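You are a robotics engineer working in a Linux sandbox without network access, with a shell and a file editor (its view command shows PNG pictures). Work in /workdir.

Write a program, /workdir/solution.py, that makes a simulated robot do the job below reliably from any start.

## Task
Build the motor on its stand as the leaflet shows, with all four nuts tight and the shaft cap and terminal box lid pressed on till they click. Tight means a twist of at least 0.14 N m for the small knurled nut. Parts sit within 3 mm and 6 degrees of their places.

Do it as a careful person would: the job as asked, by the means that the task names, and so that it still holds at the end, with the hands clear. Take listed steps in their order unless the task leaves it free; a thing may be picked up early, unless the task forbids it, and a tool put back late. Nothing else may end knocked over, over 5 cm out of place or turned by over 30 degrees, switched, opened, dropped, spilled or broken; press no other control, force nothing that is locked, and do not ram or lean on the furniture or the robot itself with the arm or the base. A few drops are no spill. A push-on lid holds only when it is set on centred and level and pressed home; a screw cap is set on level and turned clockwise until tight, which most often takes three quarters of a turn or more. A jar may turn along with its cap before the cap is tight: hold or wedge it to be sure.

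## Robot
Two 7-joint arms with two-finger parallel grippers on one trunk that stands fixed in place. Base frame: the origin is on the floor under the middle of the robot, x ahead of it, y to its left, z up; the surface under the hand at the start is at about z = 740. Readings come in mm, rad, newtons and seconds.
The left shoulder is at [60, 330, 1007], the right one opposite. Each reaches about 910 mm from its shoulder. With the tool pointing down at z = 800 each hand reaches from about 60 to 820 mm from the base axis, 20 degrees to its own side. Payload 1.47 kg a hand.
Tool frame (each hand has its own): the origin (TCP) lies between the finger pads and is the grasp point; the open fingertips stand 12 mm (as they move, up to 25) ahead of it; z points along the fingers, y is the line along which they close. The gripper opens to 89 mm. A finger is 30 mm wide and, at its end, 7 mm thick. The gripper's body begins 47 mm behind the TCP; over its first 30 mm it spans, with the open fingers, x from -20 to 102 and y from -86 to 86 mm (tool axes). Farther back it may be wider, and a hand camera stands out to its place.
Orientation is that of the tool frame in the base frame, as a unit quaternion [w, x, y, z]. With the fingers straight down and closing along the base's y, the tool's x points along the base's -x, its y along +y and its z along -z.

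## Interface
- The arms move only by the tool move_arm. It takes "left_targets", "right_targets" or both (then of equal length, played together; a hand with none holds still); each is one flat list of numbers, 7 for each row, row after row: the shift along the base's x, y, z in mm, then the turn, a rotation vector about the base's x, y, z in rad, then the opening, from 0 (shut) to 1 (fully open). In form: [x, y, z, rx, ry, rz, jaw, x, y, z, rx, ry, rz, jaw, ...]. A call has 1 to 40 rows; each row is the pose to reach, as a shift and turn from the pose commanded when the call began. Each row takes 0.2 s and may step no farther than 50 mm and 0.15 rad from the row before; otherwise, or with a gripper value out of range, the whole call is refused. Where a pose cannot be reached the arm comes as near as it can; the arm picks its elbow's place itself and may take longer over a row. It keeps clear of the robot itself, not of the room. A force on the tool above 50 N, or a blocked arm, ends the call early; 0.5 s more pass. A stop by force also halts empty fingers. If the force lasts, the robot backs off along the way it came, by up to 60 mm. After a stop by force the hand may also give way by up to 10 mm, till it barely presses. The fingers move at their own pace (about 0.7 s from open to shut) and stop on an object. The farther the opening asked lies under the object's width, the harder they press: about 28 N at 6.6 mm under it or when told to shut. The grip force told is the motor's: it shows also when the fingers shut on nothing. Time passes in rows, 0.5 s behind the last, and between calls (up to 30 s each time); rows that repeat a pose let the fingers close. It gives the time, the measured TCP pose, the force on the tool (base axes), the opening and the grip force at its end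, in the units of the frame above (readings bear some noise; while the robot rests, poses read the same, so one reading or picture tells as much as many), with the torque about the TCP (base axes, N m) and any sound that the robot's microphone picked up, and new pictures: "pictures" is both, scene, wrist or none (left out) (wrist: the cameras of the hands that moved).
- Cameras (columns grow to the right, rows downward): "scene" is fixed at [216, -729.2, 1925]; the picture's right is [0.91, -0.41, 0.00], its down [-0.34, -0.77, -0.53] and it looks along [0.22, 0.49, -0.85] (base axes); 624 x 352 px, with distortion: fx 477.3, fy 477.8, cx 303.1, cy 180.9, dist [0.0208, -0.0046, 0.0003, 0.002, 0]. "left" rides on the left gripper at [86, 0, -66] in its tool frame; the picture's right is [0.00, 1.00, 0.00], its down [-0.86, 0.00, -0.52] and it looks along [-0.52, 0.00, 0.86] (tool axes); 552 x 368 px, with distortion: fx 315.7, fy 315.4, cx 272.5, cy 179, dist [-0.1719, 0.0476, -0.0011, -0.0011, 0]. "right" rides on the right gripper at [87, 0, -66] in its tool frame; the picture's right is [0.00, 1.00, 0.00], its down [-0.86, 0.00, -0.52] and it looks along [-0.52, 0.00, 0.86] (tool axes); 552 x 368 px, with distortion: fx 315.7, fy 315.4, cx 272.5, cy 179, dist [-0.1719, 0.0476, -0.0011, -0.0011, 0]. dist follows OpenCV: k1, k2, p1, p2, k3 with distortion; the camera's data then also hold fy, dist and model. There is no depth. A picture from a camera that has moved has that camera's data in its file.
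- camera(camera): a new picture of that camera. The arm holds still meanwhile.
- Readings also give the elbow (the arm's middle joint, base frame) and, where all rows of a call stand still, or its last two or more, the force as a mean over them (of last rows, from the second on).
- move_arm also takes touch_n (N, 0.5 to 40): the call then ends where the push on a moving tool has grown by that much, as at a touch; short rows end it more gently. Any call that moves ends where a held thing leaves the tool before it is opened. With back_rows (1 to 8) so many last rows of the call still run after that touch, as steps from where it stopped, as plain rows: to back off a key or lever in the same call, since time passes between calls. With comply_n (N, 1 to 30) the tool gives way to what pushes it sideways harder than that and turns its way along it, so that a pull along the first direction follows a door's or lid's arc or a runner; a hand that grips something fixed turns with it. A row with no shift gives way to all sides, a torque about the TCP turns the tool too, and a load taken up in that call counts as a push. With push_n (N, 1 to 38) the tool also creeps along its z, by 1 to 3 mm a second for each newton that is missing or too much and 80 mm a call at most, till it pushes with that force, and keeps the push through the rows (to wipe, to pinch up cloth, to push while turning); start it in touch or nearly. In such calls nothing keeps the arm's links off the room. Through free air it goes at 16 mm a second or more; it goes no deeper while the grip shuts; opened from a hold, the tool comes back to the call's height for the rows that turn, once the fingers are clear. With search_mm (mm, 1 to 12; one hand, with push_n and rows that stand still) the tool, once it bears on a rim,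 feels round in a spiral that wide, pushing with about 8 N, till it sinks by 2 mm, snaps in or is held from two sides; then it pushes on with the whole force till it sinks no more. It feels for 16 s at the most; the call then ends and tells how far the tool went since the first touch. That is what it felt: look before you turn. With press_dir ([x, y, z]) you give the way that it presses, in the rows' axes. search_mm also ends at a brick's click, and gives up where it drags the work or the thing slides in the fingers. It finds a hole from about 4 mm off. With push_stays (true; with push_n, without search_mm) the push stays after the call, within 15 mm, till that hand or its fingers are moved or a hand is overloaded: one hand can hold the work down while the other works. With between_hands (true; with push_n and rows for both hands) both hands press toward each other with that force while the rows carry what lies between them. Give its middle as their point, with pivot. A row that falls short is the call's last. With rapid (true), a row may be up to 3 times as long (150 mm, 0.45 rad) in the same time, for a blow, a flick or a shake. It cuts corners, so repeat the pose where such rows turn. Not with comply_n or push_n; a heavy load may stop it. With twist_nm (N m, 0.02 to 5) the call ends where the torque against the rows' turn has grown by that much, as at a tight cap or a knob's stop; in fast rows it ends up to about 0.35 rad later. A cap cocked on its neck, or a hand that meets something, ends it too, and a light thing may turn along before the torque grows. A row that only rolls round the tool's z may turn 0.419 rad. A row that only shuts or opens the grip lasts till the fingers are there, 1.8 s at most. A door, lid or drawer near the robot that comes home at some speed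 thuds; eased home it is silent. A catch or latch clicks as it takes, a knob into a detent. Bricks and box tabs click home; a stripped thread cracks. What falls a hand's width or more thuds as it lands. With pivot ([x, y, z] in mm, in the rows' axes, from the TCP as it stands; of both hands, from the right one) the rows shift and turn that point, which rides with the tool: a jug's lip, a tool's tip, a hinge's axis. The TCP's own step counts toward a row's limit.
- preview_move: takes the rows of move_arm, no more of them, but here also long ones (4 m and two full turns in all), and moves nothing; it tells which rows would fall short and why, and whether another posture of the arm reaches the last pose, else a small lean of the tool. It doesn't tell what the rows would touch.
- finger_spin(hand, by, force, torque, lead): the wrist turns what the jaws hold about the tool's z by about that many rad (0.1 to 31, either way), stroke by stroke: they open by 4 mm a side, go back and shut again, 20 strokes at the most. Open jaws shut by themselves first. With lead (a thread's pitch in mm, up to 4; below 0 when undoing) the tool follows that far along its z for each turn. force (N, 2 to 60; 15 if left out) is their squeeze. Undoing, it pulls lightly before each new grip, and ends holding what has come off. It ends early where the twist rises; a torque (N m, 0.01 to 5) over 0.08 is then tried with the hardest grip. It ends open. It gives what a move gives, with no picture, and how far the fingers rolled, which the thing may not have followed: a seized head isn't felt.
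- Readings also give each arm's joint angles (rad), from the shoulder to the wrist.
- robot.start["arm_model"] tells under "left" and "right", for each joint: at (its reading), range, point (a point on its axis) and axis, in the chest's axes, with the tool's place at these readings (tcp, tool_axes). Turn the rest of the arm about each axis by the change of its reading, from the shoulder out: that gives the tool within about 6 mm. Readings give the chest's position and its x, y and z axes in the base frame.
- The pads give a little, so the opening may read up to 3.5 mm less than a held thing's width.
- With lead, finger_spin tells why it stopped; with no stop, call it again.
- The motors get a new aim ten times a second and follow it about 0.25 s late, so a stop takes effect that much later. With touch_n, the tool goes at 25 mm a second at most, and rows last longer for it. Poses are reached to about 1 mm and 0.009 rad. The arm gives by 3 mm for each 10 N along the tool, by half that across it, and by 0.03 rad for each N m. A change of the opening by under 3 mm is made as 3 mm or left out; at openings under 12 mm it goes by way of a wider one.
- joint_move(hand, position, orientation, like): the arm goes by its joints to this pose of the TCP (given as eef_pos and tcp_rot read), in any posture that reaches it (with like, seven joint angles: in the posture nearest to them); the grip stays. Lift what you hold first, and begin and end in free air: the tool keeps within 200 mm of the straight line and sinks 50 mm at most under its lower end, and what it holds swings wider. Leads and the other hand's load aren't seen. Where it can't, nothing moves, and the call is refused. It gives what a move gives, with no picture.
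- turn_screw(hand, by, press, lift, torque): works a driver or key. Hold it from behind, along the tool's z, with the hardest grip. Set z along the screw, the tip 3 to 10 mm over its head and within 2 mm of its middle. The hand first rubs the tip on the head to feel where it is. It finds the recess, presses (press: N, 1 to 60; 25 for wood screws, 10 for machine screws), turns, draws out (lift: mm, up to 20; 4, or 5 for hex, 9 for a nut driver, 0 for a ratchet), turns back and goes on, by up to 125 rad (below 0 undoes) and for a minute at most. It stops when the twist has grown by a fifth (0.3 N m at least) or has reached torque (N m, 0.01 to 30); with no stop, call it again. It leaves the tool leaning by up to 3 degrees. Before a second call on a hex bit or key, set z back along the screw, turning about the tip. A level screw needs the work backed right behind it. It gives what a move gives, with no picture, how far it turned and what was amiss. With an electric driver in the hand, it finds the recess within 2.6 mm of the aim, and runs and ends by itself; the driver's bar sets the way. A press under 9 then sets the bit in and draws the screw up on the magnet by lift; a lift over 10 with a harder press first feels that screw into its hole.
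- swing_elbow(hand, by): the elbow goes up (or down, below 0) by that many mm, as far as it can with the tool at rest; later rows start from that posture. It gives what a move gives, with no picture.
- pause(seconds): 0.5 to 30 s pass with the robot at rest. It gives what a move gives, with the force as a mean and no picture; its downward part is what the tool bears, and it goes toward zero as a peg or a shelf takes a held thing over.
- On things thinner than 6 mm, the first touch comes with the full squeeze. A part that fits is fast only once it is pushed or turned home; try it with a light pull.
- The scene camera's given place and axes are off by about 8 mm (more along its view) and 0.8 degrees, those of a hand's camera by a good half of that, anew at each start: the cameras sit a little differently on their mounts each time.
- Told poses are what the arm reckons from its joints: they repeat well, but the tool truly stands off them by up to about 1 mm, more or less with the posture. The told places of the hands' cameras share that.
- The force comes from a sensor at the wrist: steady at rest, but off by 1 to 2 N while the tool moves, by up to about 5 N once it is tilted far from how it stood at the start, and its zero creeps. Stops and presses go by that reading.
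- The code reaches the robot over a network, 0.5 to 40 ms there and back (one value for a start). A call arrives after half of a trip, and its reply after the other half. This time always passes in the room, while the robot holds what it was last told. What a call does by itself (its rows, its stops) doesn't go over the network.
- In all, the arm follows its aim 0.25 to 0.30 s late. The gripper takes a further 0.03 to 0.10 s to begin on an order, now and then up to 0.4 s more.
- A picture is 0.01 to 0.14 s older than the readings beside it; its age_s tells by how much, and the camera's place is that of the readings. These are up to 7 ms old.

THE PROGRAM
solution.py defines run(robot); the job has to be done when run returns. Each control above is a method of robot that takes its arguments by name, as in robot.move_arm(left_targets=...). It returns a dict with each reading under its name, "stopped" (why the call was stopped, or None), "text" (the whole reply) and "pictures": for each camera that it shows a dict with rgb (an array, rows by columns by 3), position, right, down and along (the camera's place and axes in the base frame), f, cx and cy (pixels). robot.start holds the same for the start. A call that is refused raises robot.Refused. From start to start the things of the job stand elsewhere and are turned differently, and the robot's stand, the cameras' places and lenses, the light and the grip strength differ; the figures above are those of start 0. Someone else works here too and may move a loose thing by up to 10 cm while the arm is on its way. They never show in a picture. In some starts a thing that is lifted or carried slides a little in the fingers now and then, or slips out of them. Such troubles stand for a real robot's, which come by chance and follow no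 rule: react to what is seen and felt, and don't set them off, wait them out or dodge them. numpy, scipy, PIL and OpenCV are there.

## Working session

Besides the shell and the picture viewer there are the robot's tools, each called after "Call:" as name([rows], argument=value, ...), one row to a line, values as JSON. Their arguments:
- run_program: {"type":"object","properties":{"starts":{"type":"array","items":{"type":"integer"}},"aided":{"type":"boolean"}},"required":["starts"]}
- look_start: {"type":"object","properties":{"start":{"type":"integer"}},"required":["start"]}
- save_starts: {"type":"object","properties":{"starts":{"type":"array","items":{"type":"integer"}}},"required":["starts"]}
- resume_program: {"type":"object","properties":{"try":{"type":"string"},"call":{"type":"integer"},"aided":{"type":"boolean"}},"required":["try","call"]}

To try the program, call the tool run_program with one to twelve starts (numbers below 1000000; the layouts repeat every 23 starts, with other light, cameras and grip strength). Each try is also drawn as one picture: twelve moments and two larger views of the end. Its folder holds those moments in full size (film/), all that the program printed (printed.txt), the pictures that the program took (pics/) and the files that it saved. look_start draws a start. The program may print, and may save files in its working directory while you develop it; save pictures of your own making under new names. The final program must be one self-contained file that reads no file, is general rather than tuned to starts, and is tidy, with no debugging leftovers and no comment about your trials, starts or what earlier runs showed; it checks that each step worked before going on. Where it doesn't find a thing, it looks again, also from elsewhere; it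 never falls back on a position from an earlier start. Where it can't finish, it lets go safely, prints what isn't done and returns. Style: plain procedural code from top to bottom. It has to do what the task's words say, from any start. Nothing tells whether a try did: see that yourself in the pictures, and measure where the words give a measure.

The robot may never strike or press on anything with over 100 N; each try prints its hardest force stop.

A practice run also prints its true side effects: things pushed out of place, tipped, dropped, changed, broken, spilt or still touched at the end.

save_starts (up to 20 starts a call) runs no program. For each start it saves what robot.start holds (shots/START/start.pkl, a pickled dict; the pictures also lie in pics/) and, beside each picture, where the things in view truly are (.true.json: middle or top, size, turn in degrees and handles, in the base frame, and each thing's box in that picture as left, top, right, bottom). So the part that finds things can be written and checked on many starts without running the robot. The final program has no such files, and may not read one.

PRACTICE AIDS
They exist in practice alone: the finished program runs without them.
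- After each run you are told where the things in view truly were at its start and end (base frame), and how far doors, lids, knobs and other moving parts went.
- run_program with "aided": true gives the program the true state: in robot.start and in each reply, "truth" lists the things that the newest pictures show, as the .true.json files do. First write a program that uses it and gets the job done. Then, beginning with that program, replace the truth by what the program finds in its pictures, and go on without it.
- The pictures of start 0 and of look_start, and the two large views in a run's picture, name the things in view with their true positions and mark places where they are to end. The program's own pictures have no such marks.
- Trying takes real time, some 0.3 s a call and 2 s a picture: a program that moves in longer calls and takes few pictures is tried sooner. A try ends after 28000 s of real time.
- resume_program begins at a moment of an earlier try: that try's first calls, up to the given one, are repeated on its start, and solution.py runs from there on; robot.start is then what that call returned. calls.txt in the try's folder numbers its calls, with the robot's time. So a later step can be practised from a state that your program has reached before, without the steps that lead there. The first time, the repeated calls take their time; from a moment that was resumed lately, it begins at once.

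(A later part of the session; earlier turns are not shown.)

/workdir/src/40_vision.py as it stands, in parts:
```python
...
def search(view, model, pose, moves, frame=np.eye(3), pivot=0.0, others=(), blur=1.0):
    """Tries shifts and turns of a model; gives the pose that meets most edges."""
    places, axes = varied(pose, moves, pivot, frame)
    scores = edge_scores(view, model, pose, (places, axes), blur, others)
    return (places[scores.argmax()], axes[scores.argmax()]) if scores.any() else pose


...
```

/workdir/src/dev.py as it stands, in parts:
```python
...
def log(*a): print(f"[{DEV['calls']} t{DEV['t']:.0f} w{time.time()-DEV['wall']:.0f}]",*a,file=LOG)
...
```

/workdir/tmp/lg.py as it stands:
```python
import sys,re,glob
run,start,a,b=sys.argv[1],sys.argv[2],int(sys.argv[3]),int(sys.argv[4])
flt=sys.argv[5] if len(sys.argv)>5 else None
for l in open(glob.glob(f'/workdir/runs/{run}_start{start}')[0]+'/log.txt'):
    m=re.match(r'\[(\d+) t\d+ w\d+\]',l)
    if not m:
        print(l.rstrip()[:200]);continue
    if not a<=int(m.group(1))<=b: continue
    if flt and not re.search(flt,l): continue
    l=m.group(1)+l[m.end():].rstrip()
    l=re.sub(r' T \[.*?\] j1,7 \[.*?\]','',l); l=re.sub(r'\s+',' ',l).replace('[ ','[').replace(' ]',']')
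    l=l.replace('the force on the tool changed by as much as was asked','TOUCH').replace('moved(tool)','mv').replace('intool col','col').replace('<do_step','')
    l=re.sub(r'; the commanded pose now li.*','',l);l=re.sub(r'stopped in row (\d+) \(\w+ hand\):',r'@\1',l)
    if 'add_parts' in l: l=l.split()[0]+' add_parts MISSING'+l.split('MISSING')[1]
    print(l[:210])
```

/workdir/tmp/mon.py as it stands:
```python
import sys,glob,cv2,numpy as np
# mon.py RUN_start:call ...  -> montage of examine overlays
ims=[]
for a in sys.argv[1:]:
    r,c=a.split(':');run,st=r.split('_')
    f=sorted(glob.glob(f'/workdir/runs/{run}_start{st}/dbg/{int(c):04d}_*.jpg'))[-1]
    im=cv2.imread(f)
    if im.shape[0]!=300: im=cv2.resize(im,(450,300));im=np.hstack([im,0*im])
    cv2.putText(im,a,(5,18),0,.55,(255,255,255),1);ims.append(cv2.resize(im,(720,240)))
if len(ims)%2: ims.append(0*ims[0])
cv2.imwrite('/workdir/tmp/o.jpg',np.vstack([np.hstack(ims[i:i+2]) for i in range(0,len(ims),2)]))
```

```bash
cd /workdir/tmp; for s in 311 312 314 315 316 317; do echo == $s; grep -h "above 50\|blocked\|force on the tool \(was\|went\|rose\)\|stopped in row" ../runs/032_start$s/log.txt | grep -v "as much as was asked\|left the\|torque" | sed -e 's/ T \[.*j1,7//' | cut -c1-250 | head -4; done
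```

```text
== 311
[266 t759 w1594] L travel<travel 10 p [658.  176.  859.2] tip 98.3 yaw 39/10 gap 59.9 0N F [-0.7  0.5  2.2] [ 0.1 -2. ] stops so far: 1, the hardest at 50 N | stopped in row 10 (left hand): the force on the tool passed its limit at 50 N (the readings
== 312
[113 t268 w933] R settle<grasp 2 p [458.7  49.8 783.4] tip 19.4 yaw 0/-8 gap 39.3 0N F [-0.1 -0.1 -0.1] [ 0.9 -2.6] stops so far: 1, the hardest at 50 N | stopped in row 2 (right hand): the force on the tool passed its limit at 50 N (the readings are
[762 t1857 w3296] R travel<travel 11 p [605.8 -32.3 827.3] tip 66.5 yaw -225/21 gap 60.1 1N F [ 0.9 -1.7  2.8] [0.4 1. ] stops so far: 2, the hardest at 50 N | stopped in row 11 (right hand): the force on the tool passed its limit at 50 N (the readin
[765 t1865 w3365] R settle<grasp 3 p [602.9 -39.9 815.1] tip 51.5 yaw -225/21 gap 42.8 0N F [2.  1.3 0.9] [0.4 1. ] stops so far: 3, the hardest at 50 N | stopped in row 3 (right hand): the force on the tool passed its limit at 50 N (the readings are
[769 t1872 w3405] R travel<travel 11 p [609.4 -31.  889.9] tip 125.6 yaw -195/20 gap 0.0 23N F [-0.2 -0.9  3.1] [0.4 0.6] stops so far: 4, the hardest at 50 N | stopped in row 10 (right hand): the force on the tool passed its limit at 50 N (the readi
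== 314
[226 t633 w1357] L grasp<bring 1 p [534.5  51.6 811.7] tip 47.8 yaw 271/-1 gap 39.6 0N F [-5.1  2.5  4.8] [0.1 2.4] stops so far: 1, the hardest at 54 N | stopped in row 1 (left hand): the force on the tool passed its limit at 54 N (the readings are 
== 315
[99 t329 w1000] L travel<travel 8 p [622.4 126.5 829.1] tip 68.3 yaw 209/0 gap 60.1 0N F [0.  1.5 0.4] [0.7 0.6] stops so far: 1, the hardest at 50 N | stopped in row 8 (left hand): the force on the tool passed its limit at 50 N (the readings are fro
[240 t752 w1470] L travel<travel 8 p [588.5 103.2 872.7] tip 111.9 yaw 29/-10 gap 60.1 0N F [ 0.7  1.3 -0.1] [ 0.2 -2.3] stops so far: 2, the hardest at 50 N | stopped in row 7 (left hand): the force on the tool passed its limit at 50 N (the readings
[243 t759 w1477] L travel<travel 10 p [583.9 100.4 872.1] tip 111.3 yaw 29/10 gap 60.1 0N F [ 0.3  1.5 -0.6] [ 0.3 -2. ] stops so far: 3, the hardest at 50 N | stopped in row 9 (left hand): the force on the tool passed its limit at 50 N (the readings
[256 t800 w1514] L settle<grasp 2 p [583.1 110.  801.2] tip 37.2 yaw 119/-30 gap 38.4 0N F [ 0.4  1.  -0.5] [-0.  -1.5] stops so far: 4, the hardest at 50 N | stopped in row 2 (left hand): the force on the tool passed its limit at 50 N (the readings 
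== 316
[86 t250 w914] L travel<travel 18 p [569.5 -39.6 813.6] tip 52.9 yaw 15/-8 gap 60.5 0N F [-0.4  0.5  0. ] [ 0.6 -2.3] stops so far: 1, the hardest at 50 N | stopped in row 18 (left hand): the force on the tool passed its limit at 50 N (the readings a
[89 t256 w922] L travel<travel 12 p [570.1 -37.8 810.7] tip 50.1 yaw -15/-8 gap 60.9 1N F [-0.4  0.3  3.2] [ 0.6 -2.8] stops so far: 2, the hardest at 50 N | stopped in row 12 (left hand): the force on the tool passed its limit at 50 N (the readings 
[96 t280 w950] R travel<travel 20 p [579.4 -40.9 818.2] tip 57.4 yaw -255/-8 gap 60.1 0N F [-0.7 -0.7  2.5] [0.5 2. ] stops so far: 3, the hardest at 50 N | stopped in row 20 (right hand): the force on the tool passed its limit at 50 N (the readings 
[111 t327 w1000] R travel<travel 21 p [574.2 -30.1 823.5] tip 62.7 yaw -45/-8 gap 60.1 0N F [-0.7 -0.3  3. ] [ 0.2 -1.8] stops so far: 4, the hardest at 50 N | stopped in row 21 (right hand): the force on the tool passed its limit at 50 N (the readin
== 317
[722 t1924 w2729] L settle<grasp 3 p [564.  163.5 840.3] tip 75.3 yaw 272/-56 gap 17.6 0N F [-0.4 -0.2  1.4] [1.  2.3] stops so far: 1, the hardest at 65 N | stopped in row 3 (left hand): the force on the tool passed its limit at 65 N (the readings a
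[744 t1989 w2803] L travel<travel 16 p [551.3 164.  848.6] tip 87.8 yaw 271/-60 gap 60.0 0N F [ 0.1  0.  -0.6] [1.4 1.9] stops so far: 2, the hardest at 65 N | stopped in row 16 (left hand): the force on the tool passed its limit at 50 N (the reading
```

```bash
cd /workdir/tmp; cat > exs.py <<'EOF'
import glob,re,sys,collections,numpy as np
D=collections.defaultdict(lambda:([],[]))
for d in sorted(glob.glob(f'/workdir/runs/{sys.argv[1]}_start*')):
    for l in open(d+'/log.txt'):
        m=re.search(r'\[(\d+).*EXAMINE (\w+) .* q ([\d.]+) .* lean ([\d.]+) yaw.*TRUE-est \[\s*([\d.-]+)\s+([\d.-]+)\s*\] z (\S+) tilt (\d+)',l)
        if not m: continue
        e=np.hypot(float(m[5]),float(m[6]));lean=float(m[4]);t=int(m[8])
        ok=e<6
        D[m[2]][0 if ok else 1].append(f"{m[3][1:]}{'/'+str(t) if ok and t else ''}{'!'+str(round(lean)) if ok and abs(lean-t)>15 and abs(180-lean-t)>15 else ''}" if ok else f"{m[3][1:]}")
for k,(a,b) in D.items():
    c=lambda x:' '.join(f'{v}x{n}' if n>1 else v for v,n in sorted(collections.Counter(x).items()))
    print(k,'\n  TRUE',c(a),'\n  FALSE',c(sorted(b)[-14:]))
EOF
python3 exs.py 032; python3 lg.py 032 313 396 445 'EXAMINE|TROUBLE|plan_grasp|identify' | cut -c1-200 | head -12; grep -h "^\[81[02] " ../runs/032_start316/log.txt | cut -c1-420
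```

```text
rotor 
  TRUE .29/90 .31/90 .32/90x2 .33/90 .34/90 .36/90 .37/90x4 .38/90x3 .39/90x2 .40/90x2 .42/90 .43/74 .44/72x4 .45/72x2 .47/72 .59 
  FALSE .35 .36x3 .37x2 .38 .40x2 .41x2 .42x2 .43
washer 
  TRUE .53 .60 .64/24 .65 .65/24 .67 .67/25 .69 .70x2 .70/34 .71x4 .72x3 .72/26 .73x2 .74x7 .75x3 .76 .77x2 .78 .78/30 .80/30 .82 
  FALSE .00 .18 .19 .20 .23 .30 .40 .46 .48 .64 .65 .79
seal 
  TRUE .50 .53 .62/180 
  FALSE 
cap 
  TRUE .52 .57 
  FALSE 
shield 
  TRUE .84/18 .85/13 
  FALSE 
fan 
  TRUE .64/15 .64/27 .66/13 .69/18 
  FALSE 
bearing 
  TRUE .53 .62 .97/29 
  FALSE 
capacitor 
  TRUE .63/90 .91 
  FALSE 
stator 
  TRUE .53/25 
  FALSE 
lid 
  TRUE  
  FALSE .56 .60 .63 .65x2 .66 .67
396 INJECT TROUBLE drop nut h122 s91
397 !! set_in TROUBLE the nut slipped out of the fingers
405 ** plan_grasp nut [410.3 -110.2 740.] -> right -15 0 True
407 identify nut q 0.61 col 1.00 mv [-1.5 10.5 -10.2] z 10.3 lean 90.0 yaw -97.6 at [414.4 -100.5] TRUE-est [-0. 0.9] z -3 tilt 90 yaw -5.0
407 ** plan_grasp nut [414.4 -100.5 750.3] -> right -98 -60 False
409 identify nut q 0.54 col 1.00 mv [0.3 -0.7 0.6] z 10.3 lean 90.0 yaw -95.7 at [413.8 -99.7] TRUE-est [0.2 0.2] z -3 tilt 90 yaw -5.0
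421 ** plan_grasp nut [356. -184. 740.] -> right -90 0 True
423 identify nut q 0.35 col 0.71 mv [-10.3 -11.9 -10.3] z 10.3 lean 90.0 yaw -16.2 at [344. -194.2] TRUE-est [3. 14.2] z 16 tilt 0 yaw 72.0
423 ** plan_grasp nut [344. -194.2 750.3] -> right -16 -60 False
425 identify nut q 0.37 col 1.00 mv [-11.8 13. 0.4] z 0.0 lean 0.0 yaw 0.0 at [353. -183.3] TRUE-est [4. 0.3] z 16 tilt 0 yaw 72.0
425 ** plan_grasp nut [353. -183.3 740.] -> right -15 0 True
427 identify nut q 0.22 col 1.00 mv [-15.9 -1.3 0.] z 0.0 lean 0.0 yaw 0.0 at [368. -188.7] TRUE-est [-11. 5.7] z 16 tilt 0 yaw 72.0
[810 t2033 w3337] L close_on<grasp 2 p [ 471.3 -147.8  767.6] tip 2.6 yaw 90/-60 gap 17.6 28N F [ 1.8  0.7 -0.4] T [-0.24, 0.22, -0.27] j1,7 [ 2.8 -1.4] stops so far: 5, the hardest at 50 N
[812 t2038 w3346] L travel<travel 17 p [ 468.7 -118.   806.7] tip 41.7 yaw 90/-2 gap 17.6 28N F [ 0.5 -1.1  0.5] T [0.18, 0.09, -0.01] j1,7 [ 3.1 -0.1] left hand out of reach, approached as far as the arm can: row 11 (row 11: joint 1 at its end (1 is at the shoulder); short by 3.0 mm and 0.105 rad) | stops so far: 5, the hardest at 50 N
[812 t2038 w3346] !! set_down TROUBLE the left hand didn't get to where it was sent
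[812 t2038 w3347] ** plan_set_down [464. -84. 740.] tilt 0 yaw 90
```

```bash
cd /workdir/tmp; for a in 313:fan 321:lid 312:cap 314:bearing 315:washer 316:shield 317:rotor 313:nut; do ls ../runs/032_start${a%:*}/dbg | grep "examine_${a#*:}" | cut -c1-4 | tr '\n' ' ' | cut -c1-70; echo $a; done
```

```text
0582 0618 0653 0686 
313:fan
0729 0746 0768 0788 0805 0831 0851 
321:lid
0741 0759 
312:cap
0216 0244 
314:bearing
0056 0063 0070 0077 0096 0122 0147 0169 0194 0201 0208 0215 0236 0277 
315:washer
0404 
316:shield
0440 0446 0453 0460 0503 0509 0515 0522 0563 0587 0595 0603 0611 0652 
317:rotor
313:nut
```

```bash
cd /workdir/tmp; python3 mon.py 032_313:618 032_321:729 032_312:741 032_314:244 032_315:96 032_315:236 032_317:563 032_313:425; python3 lg.py 032 313 409 424 'plan_set|lower|set_down|rise|close_on' | cut -c1-170; python3 lg.py 032 313 582 655 'plan_grasp|grasp<|close_on|EXAM' | cut -c1-190;
```

```text
413 R close_on<grasp 2 p [411. -128.8 765.4] tip 0.4 yaw -96/-60 gap 21.1 28N F [-0.1 -0.6 1.2]
414 R rise<grasp 3 p [411.2 -129. 789.6] tip 24.6 yaw -96/-60 gap 21.1 28N F [0. 0.1 0.1]
414 ** plan_set_down [356. -184. 740.] tilt 0 yaw -90
416 R settle<set_down 2 p [357.4 -167.4 794.] tip 29.0 yaw -90/30 gap 21.1 28N F [0. -0.1 -0.2]
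417 R settle<set_down 2 p [355.8 -167.5 793.9] tip 28.9 yaw -90/30 gap 21.1 28N F [0.1 -0.1 -0.2]
418 R settle<set_down 2 p [357. -167.5 793.8] tip 28.8 yaw -90/30 gap 21.1 28N F [0.1 -0.4 -0.1]
419 R lower<set_down 10 p [357.3 -167.1 785.5] tip 20.5 yaw -90/30 gap 21.1 28N F [-0.1 -0.4 1.5] @4 TOUCH
419 ** lower nut foot 17.3
420 R open_fingers<set_down 2 p [357.3 -167.2 785.5] tip 20.8 yaw -90/30 gap 28.8 0N F [0. -0.4 0.6]
421 R rise<set_down 4 p [356.7 -168. 825.6] tip 60.9 yaw -90/30 gap 29.1 0N F [-0.1 -0.2 0.1]
421 ** set_down
582 EXAMINE fan spot [367.4 -140.2 740.] q 0.64 4s top 37 mid [371. -135.8 769.6] mv [4.1 1. -18.5] z 18.9 lean 26.8 yaw 112.8 at [366.7 -139.] TRUE-est [0. 0.8] z -6 tilt 27 yaw 103.0
582 ** plan_grasp fan [366.7 -139. 758.9] -> left 37 -20.0 False
586 L grasp<bring 1 p [378.5 -129.3 842.1] tip 77.6 yaw 37/-20 gap 32.3 0N F [0.2 0.1 0.7]
589 L grasp<bring 1 p [380. -129. 797.5] tip 33.0 yaw 37/-20 gap 32.3 0N F [-0.1 0.1 0.8]
590 L close_on<grasp 2 p [379.9 -128.9 797.3] tip 32.3 yaw 37/-20 gap 20.8 28N F [-0.1 0.2 0.4]
596 ** plan_grasp fan [356. -220. 740.] -> right -211 0 True
600 R grasp<bring 1 p [355.4 -219.3 816.1] tip 51.5 yaw -211/0 gap 31.7 0N F [-0.1 0.1 0.8]
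605 R grasp<bring 1 p [358.7 -215.7 794.5] tip 29.9 yaw -211/0 gap 31.7 0N F [-0.8 0.3 2.3] @1 TOUCH
606 R grasp<bring 2 p [359. -215.7 794.5] tip 29.9 yaw -211/0 gap 31.7 0N F [-0.5 0.2 1.2]
618 EXAMINE fan spot [358.1 -216.8 740.] q 0.69 5s top -69 mid [363.3 -224.3 764.3] mv [-2.8 -2.7 -13.5] z 12.8 lean 17.6 yaw -48.5 at [362. -220.9] TRUE-est [-0.3 1.3] z -2 tilt 18 yaw 99.0
620 ** plan_grasp fan [362. -220.9 752.8] -> right -249 20.0 False
622 R grasp<bring 1 p [366.9 -231.9 834.1] tip 69.5 yaw -249/20 gap 31.7 0N F [-0.2 0. 1.]
624 R grasp<bring 1 p [366.1 -232.8 791.2] tip 26.6 yaw -249/20 gap 31.7 0N F [-0.2 -0.3 0.8]
625 R close_on<grasp 2 p [366.3 -232.7 791.3] tip 26.3 yaw -249/20 gap 21.8 28N F [-0.3 -0.4 0.9]
633 ** plan_grasp fan [368. -236. 740.] -> right -250 0 True
636 R grasp<bring 1 p [369. -234.7 815.5] tip 50.9 yaw -250/0 gap 31.4 0N F [-0.1 -0.1 1.1]
640 R grasp<bring 1 p [369.7 -232.2 791.7] tip 27.1 yaw -250/0 gap 31.4 0N F [-0.6 -0.5 2.6] @1 TOUCH
641 R grasp<bring 2 p [369.7 -232.2 791.7] tip 27.1 yaw -250/0 gap 31.4 0N F [0. -0.4 2.]
653 EXAMINE fan spot [368.6 -232.6 740.] q 0.64 5s top -70 mid [369.5 -236.1 761.4] mv [1.6 -0.9 -9.6] z 9.7 lean 13.8 yaw 172.5 at [368.5 -233.4] TRUE-est [-0.5 1.1] z -3 tilt 15 yaw 89.0
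655 ** plan_grasp fan [368.5 -233.4 749.7] -> right -250 20.0 False
```

View /workdir/tmp/o.jpg

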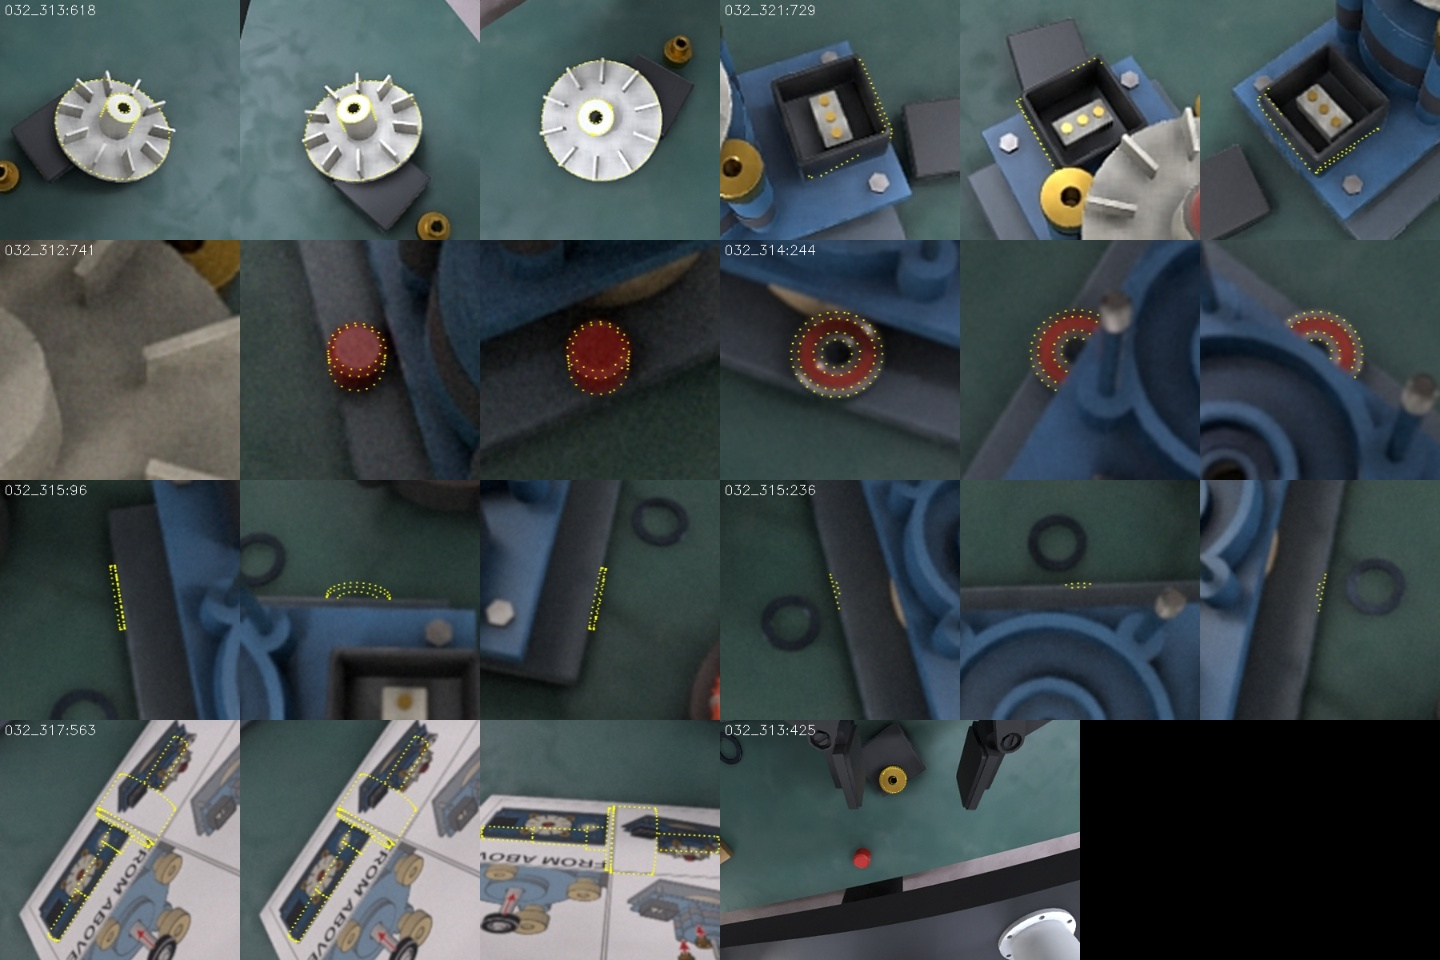

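```bash
cd /workdir; wc -l src/*.py; ls tmp | head -100; ls runs | tail -30
```

```text
   15 src/00_head.py
  153 src/10_geometry.py
   78 src/20_models.py
  230 src/30_motion.py
  184 src/40_vision.py
  282 src/50_finding.py
  253 src/60_survey.py
  207 src/70_planning.py
  346 src/80_handling.py
   89 src/90_job.py
  127 src/dev.py
 1964 total
a.png
b.png
ba.py
base.py
c5
c6
cal.py
clean_v1.py
col.py
cr.py
d0.txt
d1.txt
det.py
det0.txt
det1.txt
det2.py
det3.py
ds.py
e1.py
e2.py
e3.py
e4.py
e5.py
ed1.py
edge.py
exs.py
final.py
h0.png
h1.png
h11.png
h3.png
h7.png
h8.png
inject.py
inject_drops.py
inject_rand.py
lay.py
lg.py
m0.png
m1.png
m2.png
mk.sh
mon.py
mont.py
mounts.pkl
need.py
o.jpg
o2.jpg
plan.py
plan2.py
pm.py
rep.py
sheet.py
slips.py
src_016
src_v1
stat.py
sumlog.py
t1.py
t10.py
t11.py
t12.py
t13.py
t14.py
t15.py
t16.py
t17.py
t2.py
t3.py
t38.py
t4.py
t5.py
t6.py
t7.py
t8.py
t9.py
undef.py
util.py
x6.pkl
x7.pkl
zoom.py
027_start214
028_start1001
028_start1002
028_start1003
028_start1004
028_start1005
028_start1006
028_start1007
028_start1008
028_start1009
028_start1010
028_start1011
028_start1012
029_start1005
029_start1006
030_start1005
031_start301
031_start302
032_start310
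032_start311
032_start312
032_start313
032_start314
032_start315
032_start316
032_start317
032_start318
032_start319
032_start320
032_start321
```

```bash
cd /workdir; cat src/00_head.py src/10_geometry.py src/20_models.py
```

```text
"""Builds the fan motor on its stand in the order of the leaflet.

The hand cameras find the parts and are calibrated on the stand. Each part is measured
where it lies, again in the fingers, set in by touch, and checked before the next one.
Lengths are in mm and angles in degrees; a part's frame has its origin under its middle.
"""
from collections import namedtuple
from contextlib import suppress
from functools import lru_cache

import cv2
import numpy as np
from scipy import ndimage
from scipy.spatial.transform import Rotation

# ---------------------------------------------------------------- geometry

def unit(v):
    return v / (np.linalg.norm(v, axis=-1, keepdims=True) + 1e-12)


def turn(vector):
    return Rotation.from_rotvec(vector).as_matrix()


def turn_vector(R):
    return Rotation.from_matrix(R).as_rotvec()


def rz(degrees):
    return turn([0, 0, np.radians(degrees)])


def heading(v):
    return np.degrees(np.arctan2(v[1], v[0]))


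def wrap(angle, period=360.0):
    return (angle + period / 2) % period - period / 2


def apart(a, b):
    """How far two places lie apart in plan."""
    return np.linalg.norm(np.subtract(a, b)[..., :2], axis=-1)


def grid(*ranges):
    """All combinations of the given values, one per row."""
    return np.stack(np.meshgrid(*ranges, indexing="ij"), -1).reshape(-1, len(ranges)).astype(float)


def resample(rows, along, count):
    """So many rows, evenly spaced by the measure along."""
    return np.transpose([np.interp(np.linspace(0, along[-1], count), along, column) for column in np.transpose(rows)])


def lean_of(R):
    """Angle between a frame's z and the vertical, in degrees."""
    return np.degrees(np.arccos(np.clip(R[2, 2], -1, 1)))


def tool_axes(yaw, pitch):
    """Fingers down at pitch 0; a positive pitch swings them away from the camera's side."""
    return rz(yaw) @ turn([0, -np.radians(pitch), 0]) @ np.diag([-1.0, 1.0, -1.0])


def compose(a, b):
    """A pose is (place, axes). This is b, given in the frame a."""
    return a[0] + a[1] @ b[0], a[1] @ b[1]


def invert(a):
    return -a[1].T @ a[0], a[1].T


def varied(pose, moves, pivot, frame=np.eye(3)):
    """A stack of poses: this one shifted and turned (mm, degrees, in frame) about a point on its axis."""
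    centre, turns = pose[0] + pivot * pose[1][:, 2], turn(np.radians(moves[:, 3:]) @ frame.T)
    return centre + moves[:, :3] @ frame.T + turns @ (pose[0] - centre), turns @ pose[1]


def points_at(pose, points):
    """Where a model's points are at a pose, or at each of a stack of poses."""
    return points @ np.swapaxes(pose[1], -1, -2) + pose[0][..., None, :]


def upright(x, y, z, yaw=0.0):
    return np.array([x, y, z], float), rz(yaw)


def tube(inner, outer, low, high, edges="tbis", x=0.0, y=0.0):
    """Solid of a model. Edges that show: t top, b bottom, i inner top, j inner bottom, s sides."""
    return "tube", edges, (x, y, inner, outer, low, high)


def box(x0, x1, y0, y1, low, high, edges="tbs"):
    return "box", edges, (x0, x1, y0, y1, low, high)


def outline(model, eye):
    """Points and tangents along a model's edges, as seen from eye (model frame)."""
    points, tangents = [np.zeros((0, 3))], [np.zeros((0, 3))]

    def circle(x, y, r, z):
        a = np.linspace(0, 2 * np.pi, int(np.clip(4.5 * r, 20, 120)), endpoint=False)
        points.append(np.c_[x + r * np.cos(a), y + r * np.sin(a), z + 0 * a])
        tangents.append(np.c_[-np.sin(a), np.cos(a), 0 * a])

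    def line(a, b):
        a, b = np.array(a), np.array(b)
        length = np.linalg.norm(b - a)
        end = min(2 / length, 0.33)
        t = np.linspace(end, 1 - end, int(np.clip(length / 1.6, 2, 70)))[:, None]
        points.append(a + (b - a) * t)
        tangents.append((b - a) / length + 0 * t)

    for kind, edges, size in model:
        if kind == "tube":
            x, y, inner, outer, low, high = size
            for letter, r, z in (("t", outer, high), ("b", outer, low), ("i", inner, high), ("j", inner, low)):
                if letter in edges and r > 0:
                    circle(x, y, r, z)
            if "s" in edges:
                toward = np.arctan2(eye[1] - y, eye[0] - x)
                side = np.arccos(min(1, outer / (np.hypot(eye[0] - x, eye[1] - y) + 1e-6)))
                for a in (toward - side, toward + side):
                    at = x + outer * np.cos(a), y + outer * np.sin(a)
                    line((*at, low), (*at, high))
        else:
            x0, x1, y0, y1, low, high = size
            corners = (x0, y0), (x1, y0), (x1, y1), (x0, y1)
            for a, b in zip(corners, corners[1:] + corners[:1]):
                for letter, one, two in (("t", (*a, high), (*b, high)), ("b", (*a, low), (*b, low)),
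                                         ("s", (*a, low), (*a, high))):
                    if letter in edges:
                        line(one, two)
    return np.vstack(points), np.vstack(tangents)


def with_all_edges(model):
    return [(shape, "tbijs", size) for shape, _, size in model]


def rim_of(model, pose):
    return points_at(pose, outline(with_all_edges(model), (1e3, 0, 0))[0])


def hidden(model, pose, points, eye, slack=0.15):
    """Which points a model at this pose hides from the eye (base frame)."""
    start = (points - pose[0]) @ pose[1]
    way = (eye - pose[0]) @ pose[1] - start
    way[abs(way) < 1e-9] = 1e-9
    hit = np.zeros(len(points), bool)
    for kind, _, size in model:
        if kind == "tube":
            x, y, inner, outer, low, high = size
            a, b = (low - 0.01 - start[:, 2]) / way[:, 2], (high - slack - start[:, 2]) / way[:, 2]
            enter, leave = np.maximum(np.minimum(a, b), 0), np.minimum(np.maximum(a, b), 1)
            q, d = start[:, :2] - (x, y), way[:, :2]
            nearest = np.clip(-(q * d).sum(1) / (d * d).sum(1), enter, np.maximum(leave, enter))
            r = [np.linalg.norm(q + d * t[:, None], axis=1) for t in (nearest, enter, leave)]
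            hit |= (leave > enter) & (r[0] < outer - slack) & ((np.maximum(r[1], r[2]) > inner + slack) | (inner == 0))
        else:
            a, b = (np.add(size[0::2], slack) - start) / way, (np.subtract(size[1::2], slack) - start) / way
            hit |= np.maximum(np.minimum(a, b).max(1), 0) < np.minimum(np.maximum(a, b).min(1), 1)
    return hit


# ---------------------------------------------------------------- the things of the job

TABLE = 740.0
STUDS = [(32.1, 32.1), (-32.1, -32.1), (32.1, -32.1), (-32.1, 32.1)]
CUP_X, BOX_X = -69.25, 78.3

MODEL = {
    "stand": [box(-100, 100, -65, 65, 0, 11, "t"), box(-94.3, 104.2, -46.1, 46.1, 40.4, 48, "tb"),
              tube(15.15, 20, 48, 58, "ti"), tube(36.5, 41.05, 48, 64.1, "ti"),
              tube(15.25, 18.35, 48, 71.4, x=CUP_X), box(56, 100.6, -22.3, 22.3, 48, 76.2),
              box(57.8, 98.8, -20.5, 20.5, 76.1, 76.2, "t")]
             + [tube(0, 8, 48, 64.1, "t", x, y) for x, y in STUDS]
             + [tube(0, 2.7, 64.1, 117, "s", x, y) for x, y in STUDS],
    "washer": [tube(9.5, 14.4, 0, 2, "ti")],
    "washer rest": [box(-30, 30, -24, 24, -18, -10, "t"), box(-6.8, 6.8, -20, 20, -10, 0, "t")],
    "bearing": [tube(4.95, 15, 0, 8.9, "ti"), tube(7.7, 12.6, 8.89, 8.9, "ti")],
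    "stator": [tube(22.5, 41.2, 12.3, 32.2, "tbs"), tube(23.8, 34.9, 32.2, 40, "ti"), tube(25, 33.5, 40, 43, ""),
               tube(25, 34, 0, 12.3, "")] + [tube(3.5, 9.05, 12.3, 32.2, "tbis", x, y) for x, y in STUDS],
    "rotor": [tube(0, 5, 0, 39.8, ""), tube(0, 20.3, 39.8, 64.7, "tbs"), tube(0, 18.9, 64.7, 67.7, "t"),
              tube(0, 7, 67.7, 80, "ts"), tube(0, 4.8, 80, 113, "s"), tube(0, 4, 113, 145, "s"),
              tube(0, 2.8, 145, 146, "t")],
    "rotor holder": [tube(0, 56, -9, 41, "")],
    "spacer": [tube(5.55, 8.4, 0, 8, "tis")],
    "shield": [tube(0, 40.9, 0, 25, "tbs"), tube(5.5, 19.25, 25, 35.3)]
              + [tube(3.45, 9, 0, 24.8, "tbis", x, y) for x, y in STUDS],
    "nut": [tube(3, 10.3, 10.3, 21), tube(3, 5.35, 0, 10.3, "")],
    "seal": [tube(5, 10.35, 0, 8)],
    "fan": [tube(0, 39.5, 0, 3, "t"), tube(4, 10.9, 3, 24.2, "tis")],
    "cap": [tube(4, 9, 0, 13.3, "tbs"), tube(0, 7.4, 13.3, 15, "t")],
    "lid": [box(-22.6, 22.6, -22.6, 22.6, 6, 15.5), box(-20, 20, -20, 20, 0, 6, "")],
    "capacitor": [tube(0, 15.1, 0, 55.2, "tbs"), tube(0, 15.1, 36.2, 46, "tb"), tube(0, 7, 55.2, 63, "")],
}

# What a part lies on at first, if not on the table, and how high its foot is there.
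SUPPORT = {"washer": ("washer rest", 18.0), "rotor": ("rotor holder", 9.0)}
SQUARE = ("stator", "shield", "lid")

# radius, height: its size. width, tips: the fingers' gap on it and their tips' height over its foot.
# squeeze: how far the fingers close under that gap. pitch: the most that the hand may slant when setting it in.
# waist: where on its axis it is gripped when it has fallen over. tilts: the ways in which it comes to rest.
Part = namedtuple("Part", "radius height width tips squeeze pitch waist tilts", defaults=[(0,)])
PARTS = {
    "stator": Part(50, 43, 82.0, 15.0, 15, 0, 22.0),
    "shield": Part(50, 35, 38.5, 27.0, 15, 0, 35.0),
    "rotor": Part(45, 146, 8.0, 115.0, 15, 60, 121.0, (0, 90)),
    "fan": Part(40, 24, 21.8, 17.0, 15, 0, 24.0),
    "washer": Part(30, 2, 28.8, -3.0, 15, 10, 1.0),
    "lid": Part(28, 16, 45.2, 7.5, 15, 10, 11.0),
    "bearing": Part(15, 9, 30.0, 4.0, 15, 0, 5.0),
    "capacitor": Part(15, 63, 30.2, 42.0, 15, 10, 32.0, (0, 90)),
    "nut": Part(10, 21, 20.6, 12.0, 15, 0, 15.6, (0, 90, 180)),
    "cap": Part(9, 15, 18.0, 3.0, 15, 0, 7.0, (0, 90, 180)),
    "seal": Part(10, 8, 20.7, 1.5, 4, 0, 4.0, (0, 90)),
    "spacer": Part(8, 8, 16.8, 1.2, 15, 0, 4.0, (0, 90)),
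}

# The leaflet's steps. x, y, seat: where the part's foot ends, in the stand's frame. hover: the foot's
# height for lining up. caught: its height once it is surely in. push: in N. yaws: of the hand against the stand.
Step = namedtuple("Step", "kind x y seat hover caught push yaws")
QUARTERS, ANY = range(0, 360, 90), range(0, 360, 15)
STEPS = [
    Step("washer", 0, 0, 48, 71, 65, 4, QUARTERS),
    Step("bearing", 0, 0, 50, 70, 57.2, 5, QUARTERS),
    Step("stator", 0, 0, 52, 126, 58, 8, (0, 180)),
    Step("rotor", 0, 0, 17, 103, 45, 5, ANY),
    Step("spacer", 0, 0, 97, 174, 106, 5, ANY),
    Step("bearing", 0, 0, 105, 174, 113, 6, ANY),
    Step("shield", 0, 0, 84, 172, 92, 10, QUARTERS),
    *[Step("nut", x, y, 107.5, 127, 116.3, 4, ()) for x, y in STUDS],
    Step("seal", 0, 0, 119.3, 174, 126, 8, ANY),
    Step("fan", 0, 0, 130, 174, 145, 10, ANY),
    Step("cap", 0, 0, 154.5, 174, 161, 8, ANY),
    Step("lid", BOX_X, 0, 70, 88, 74.5, 8, (180,)),
    Step("capacitor", CUP_X, 0, 48, 83, 62, 8, (-15, 0, 15)),
]
FASTENED = ("nut", "cap", "lid")
```

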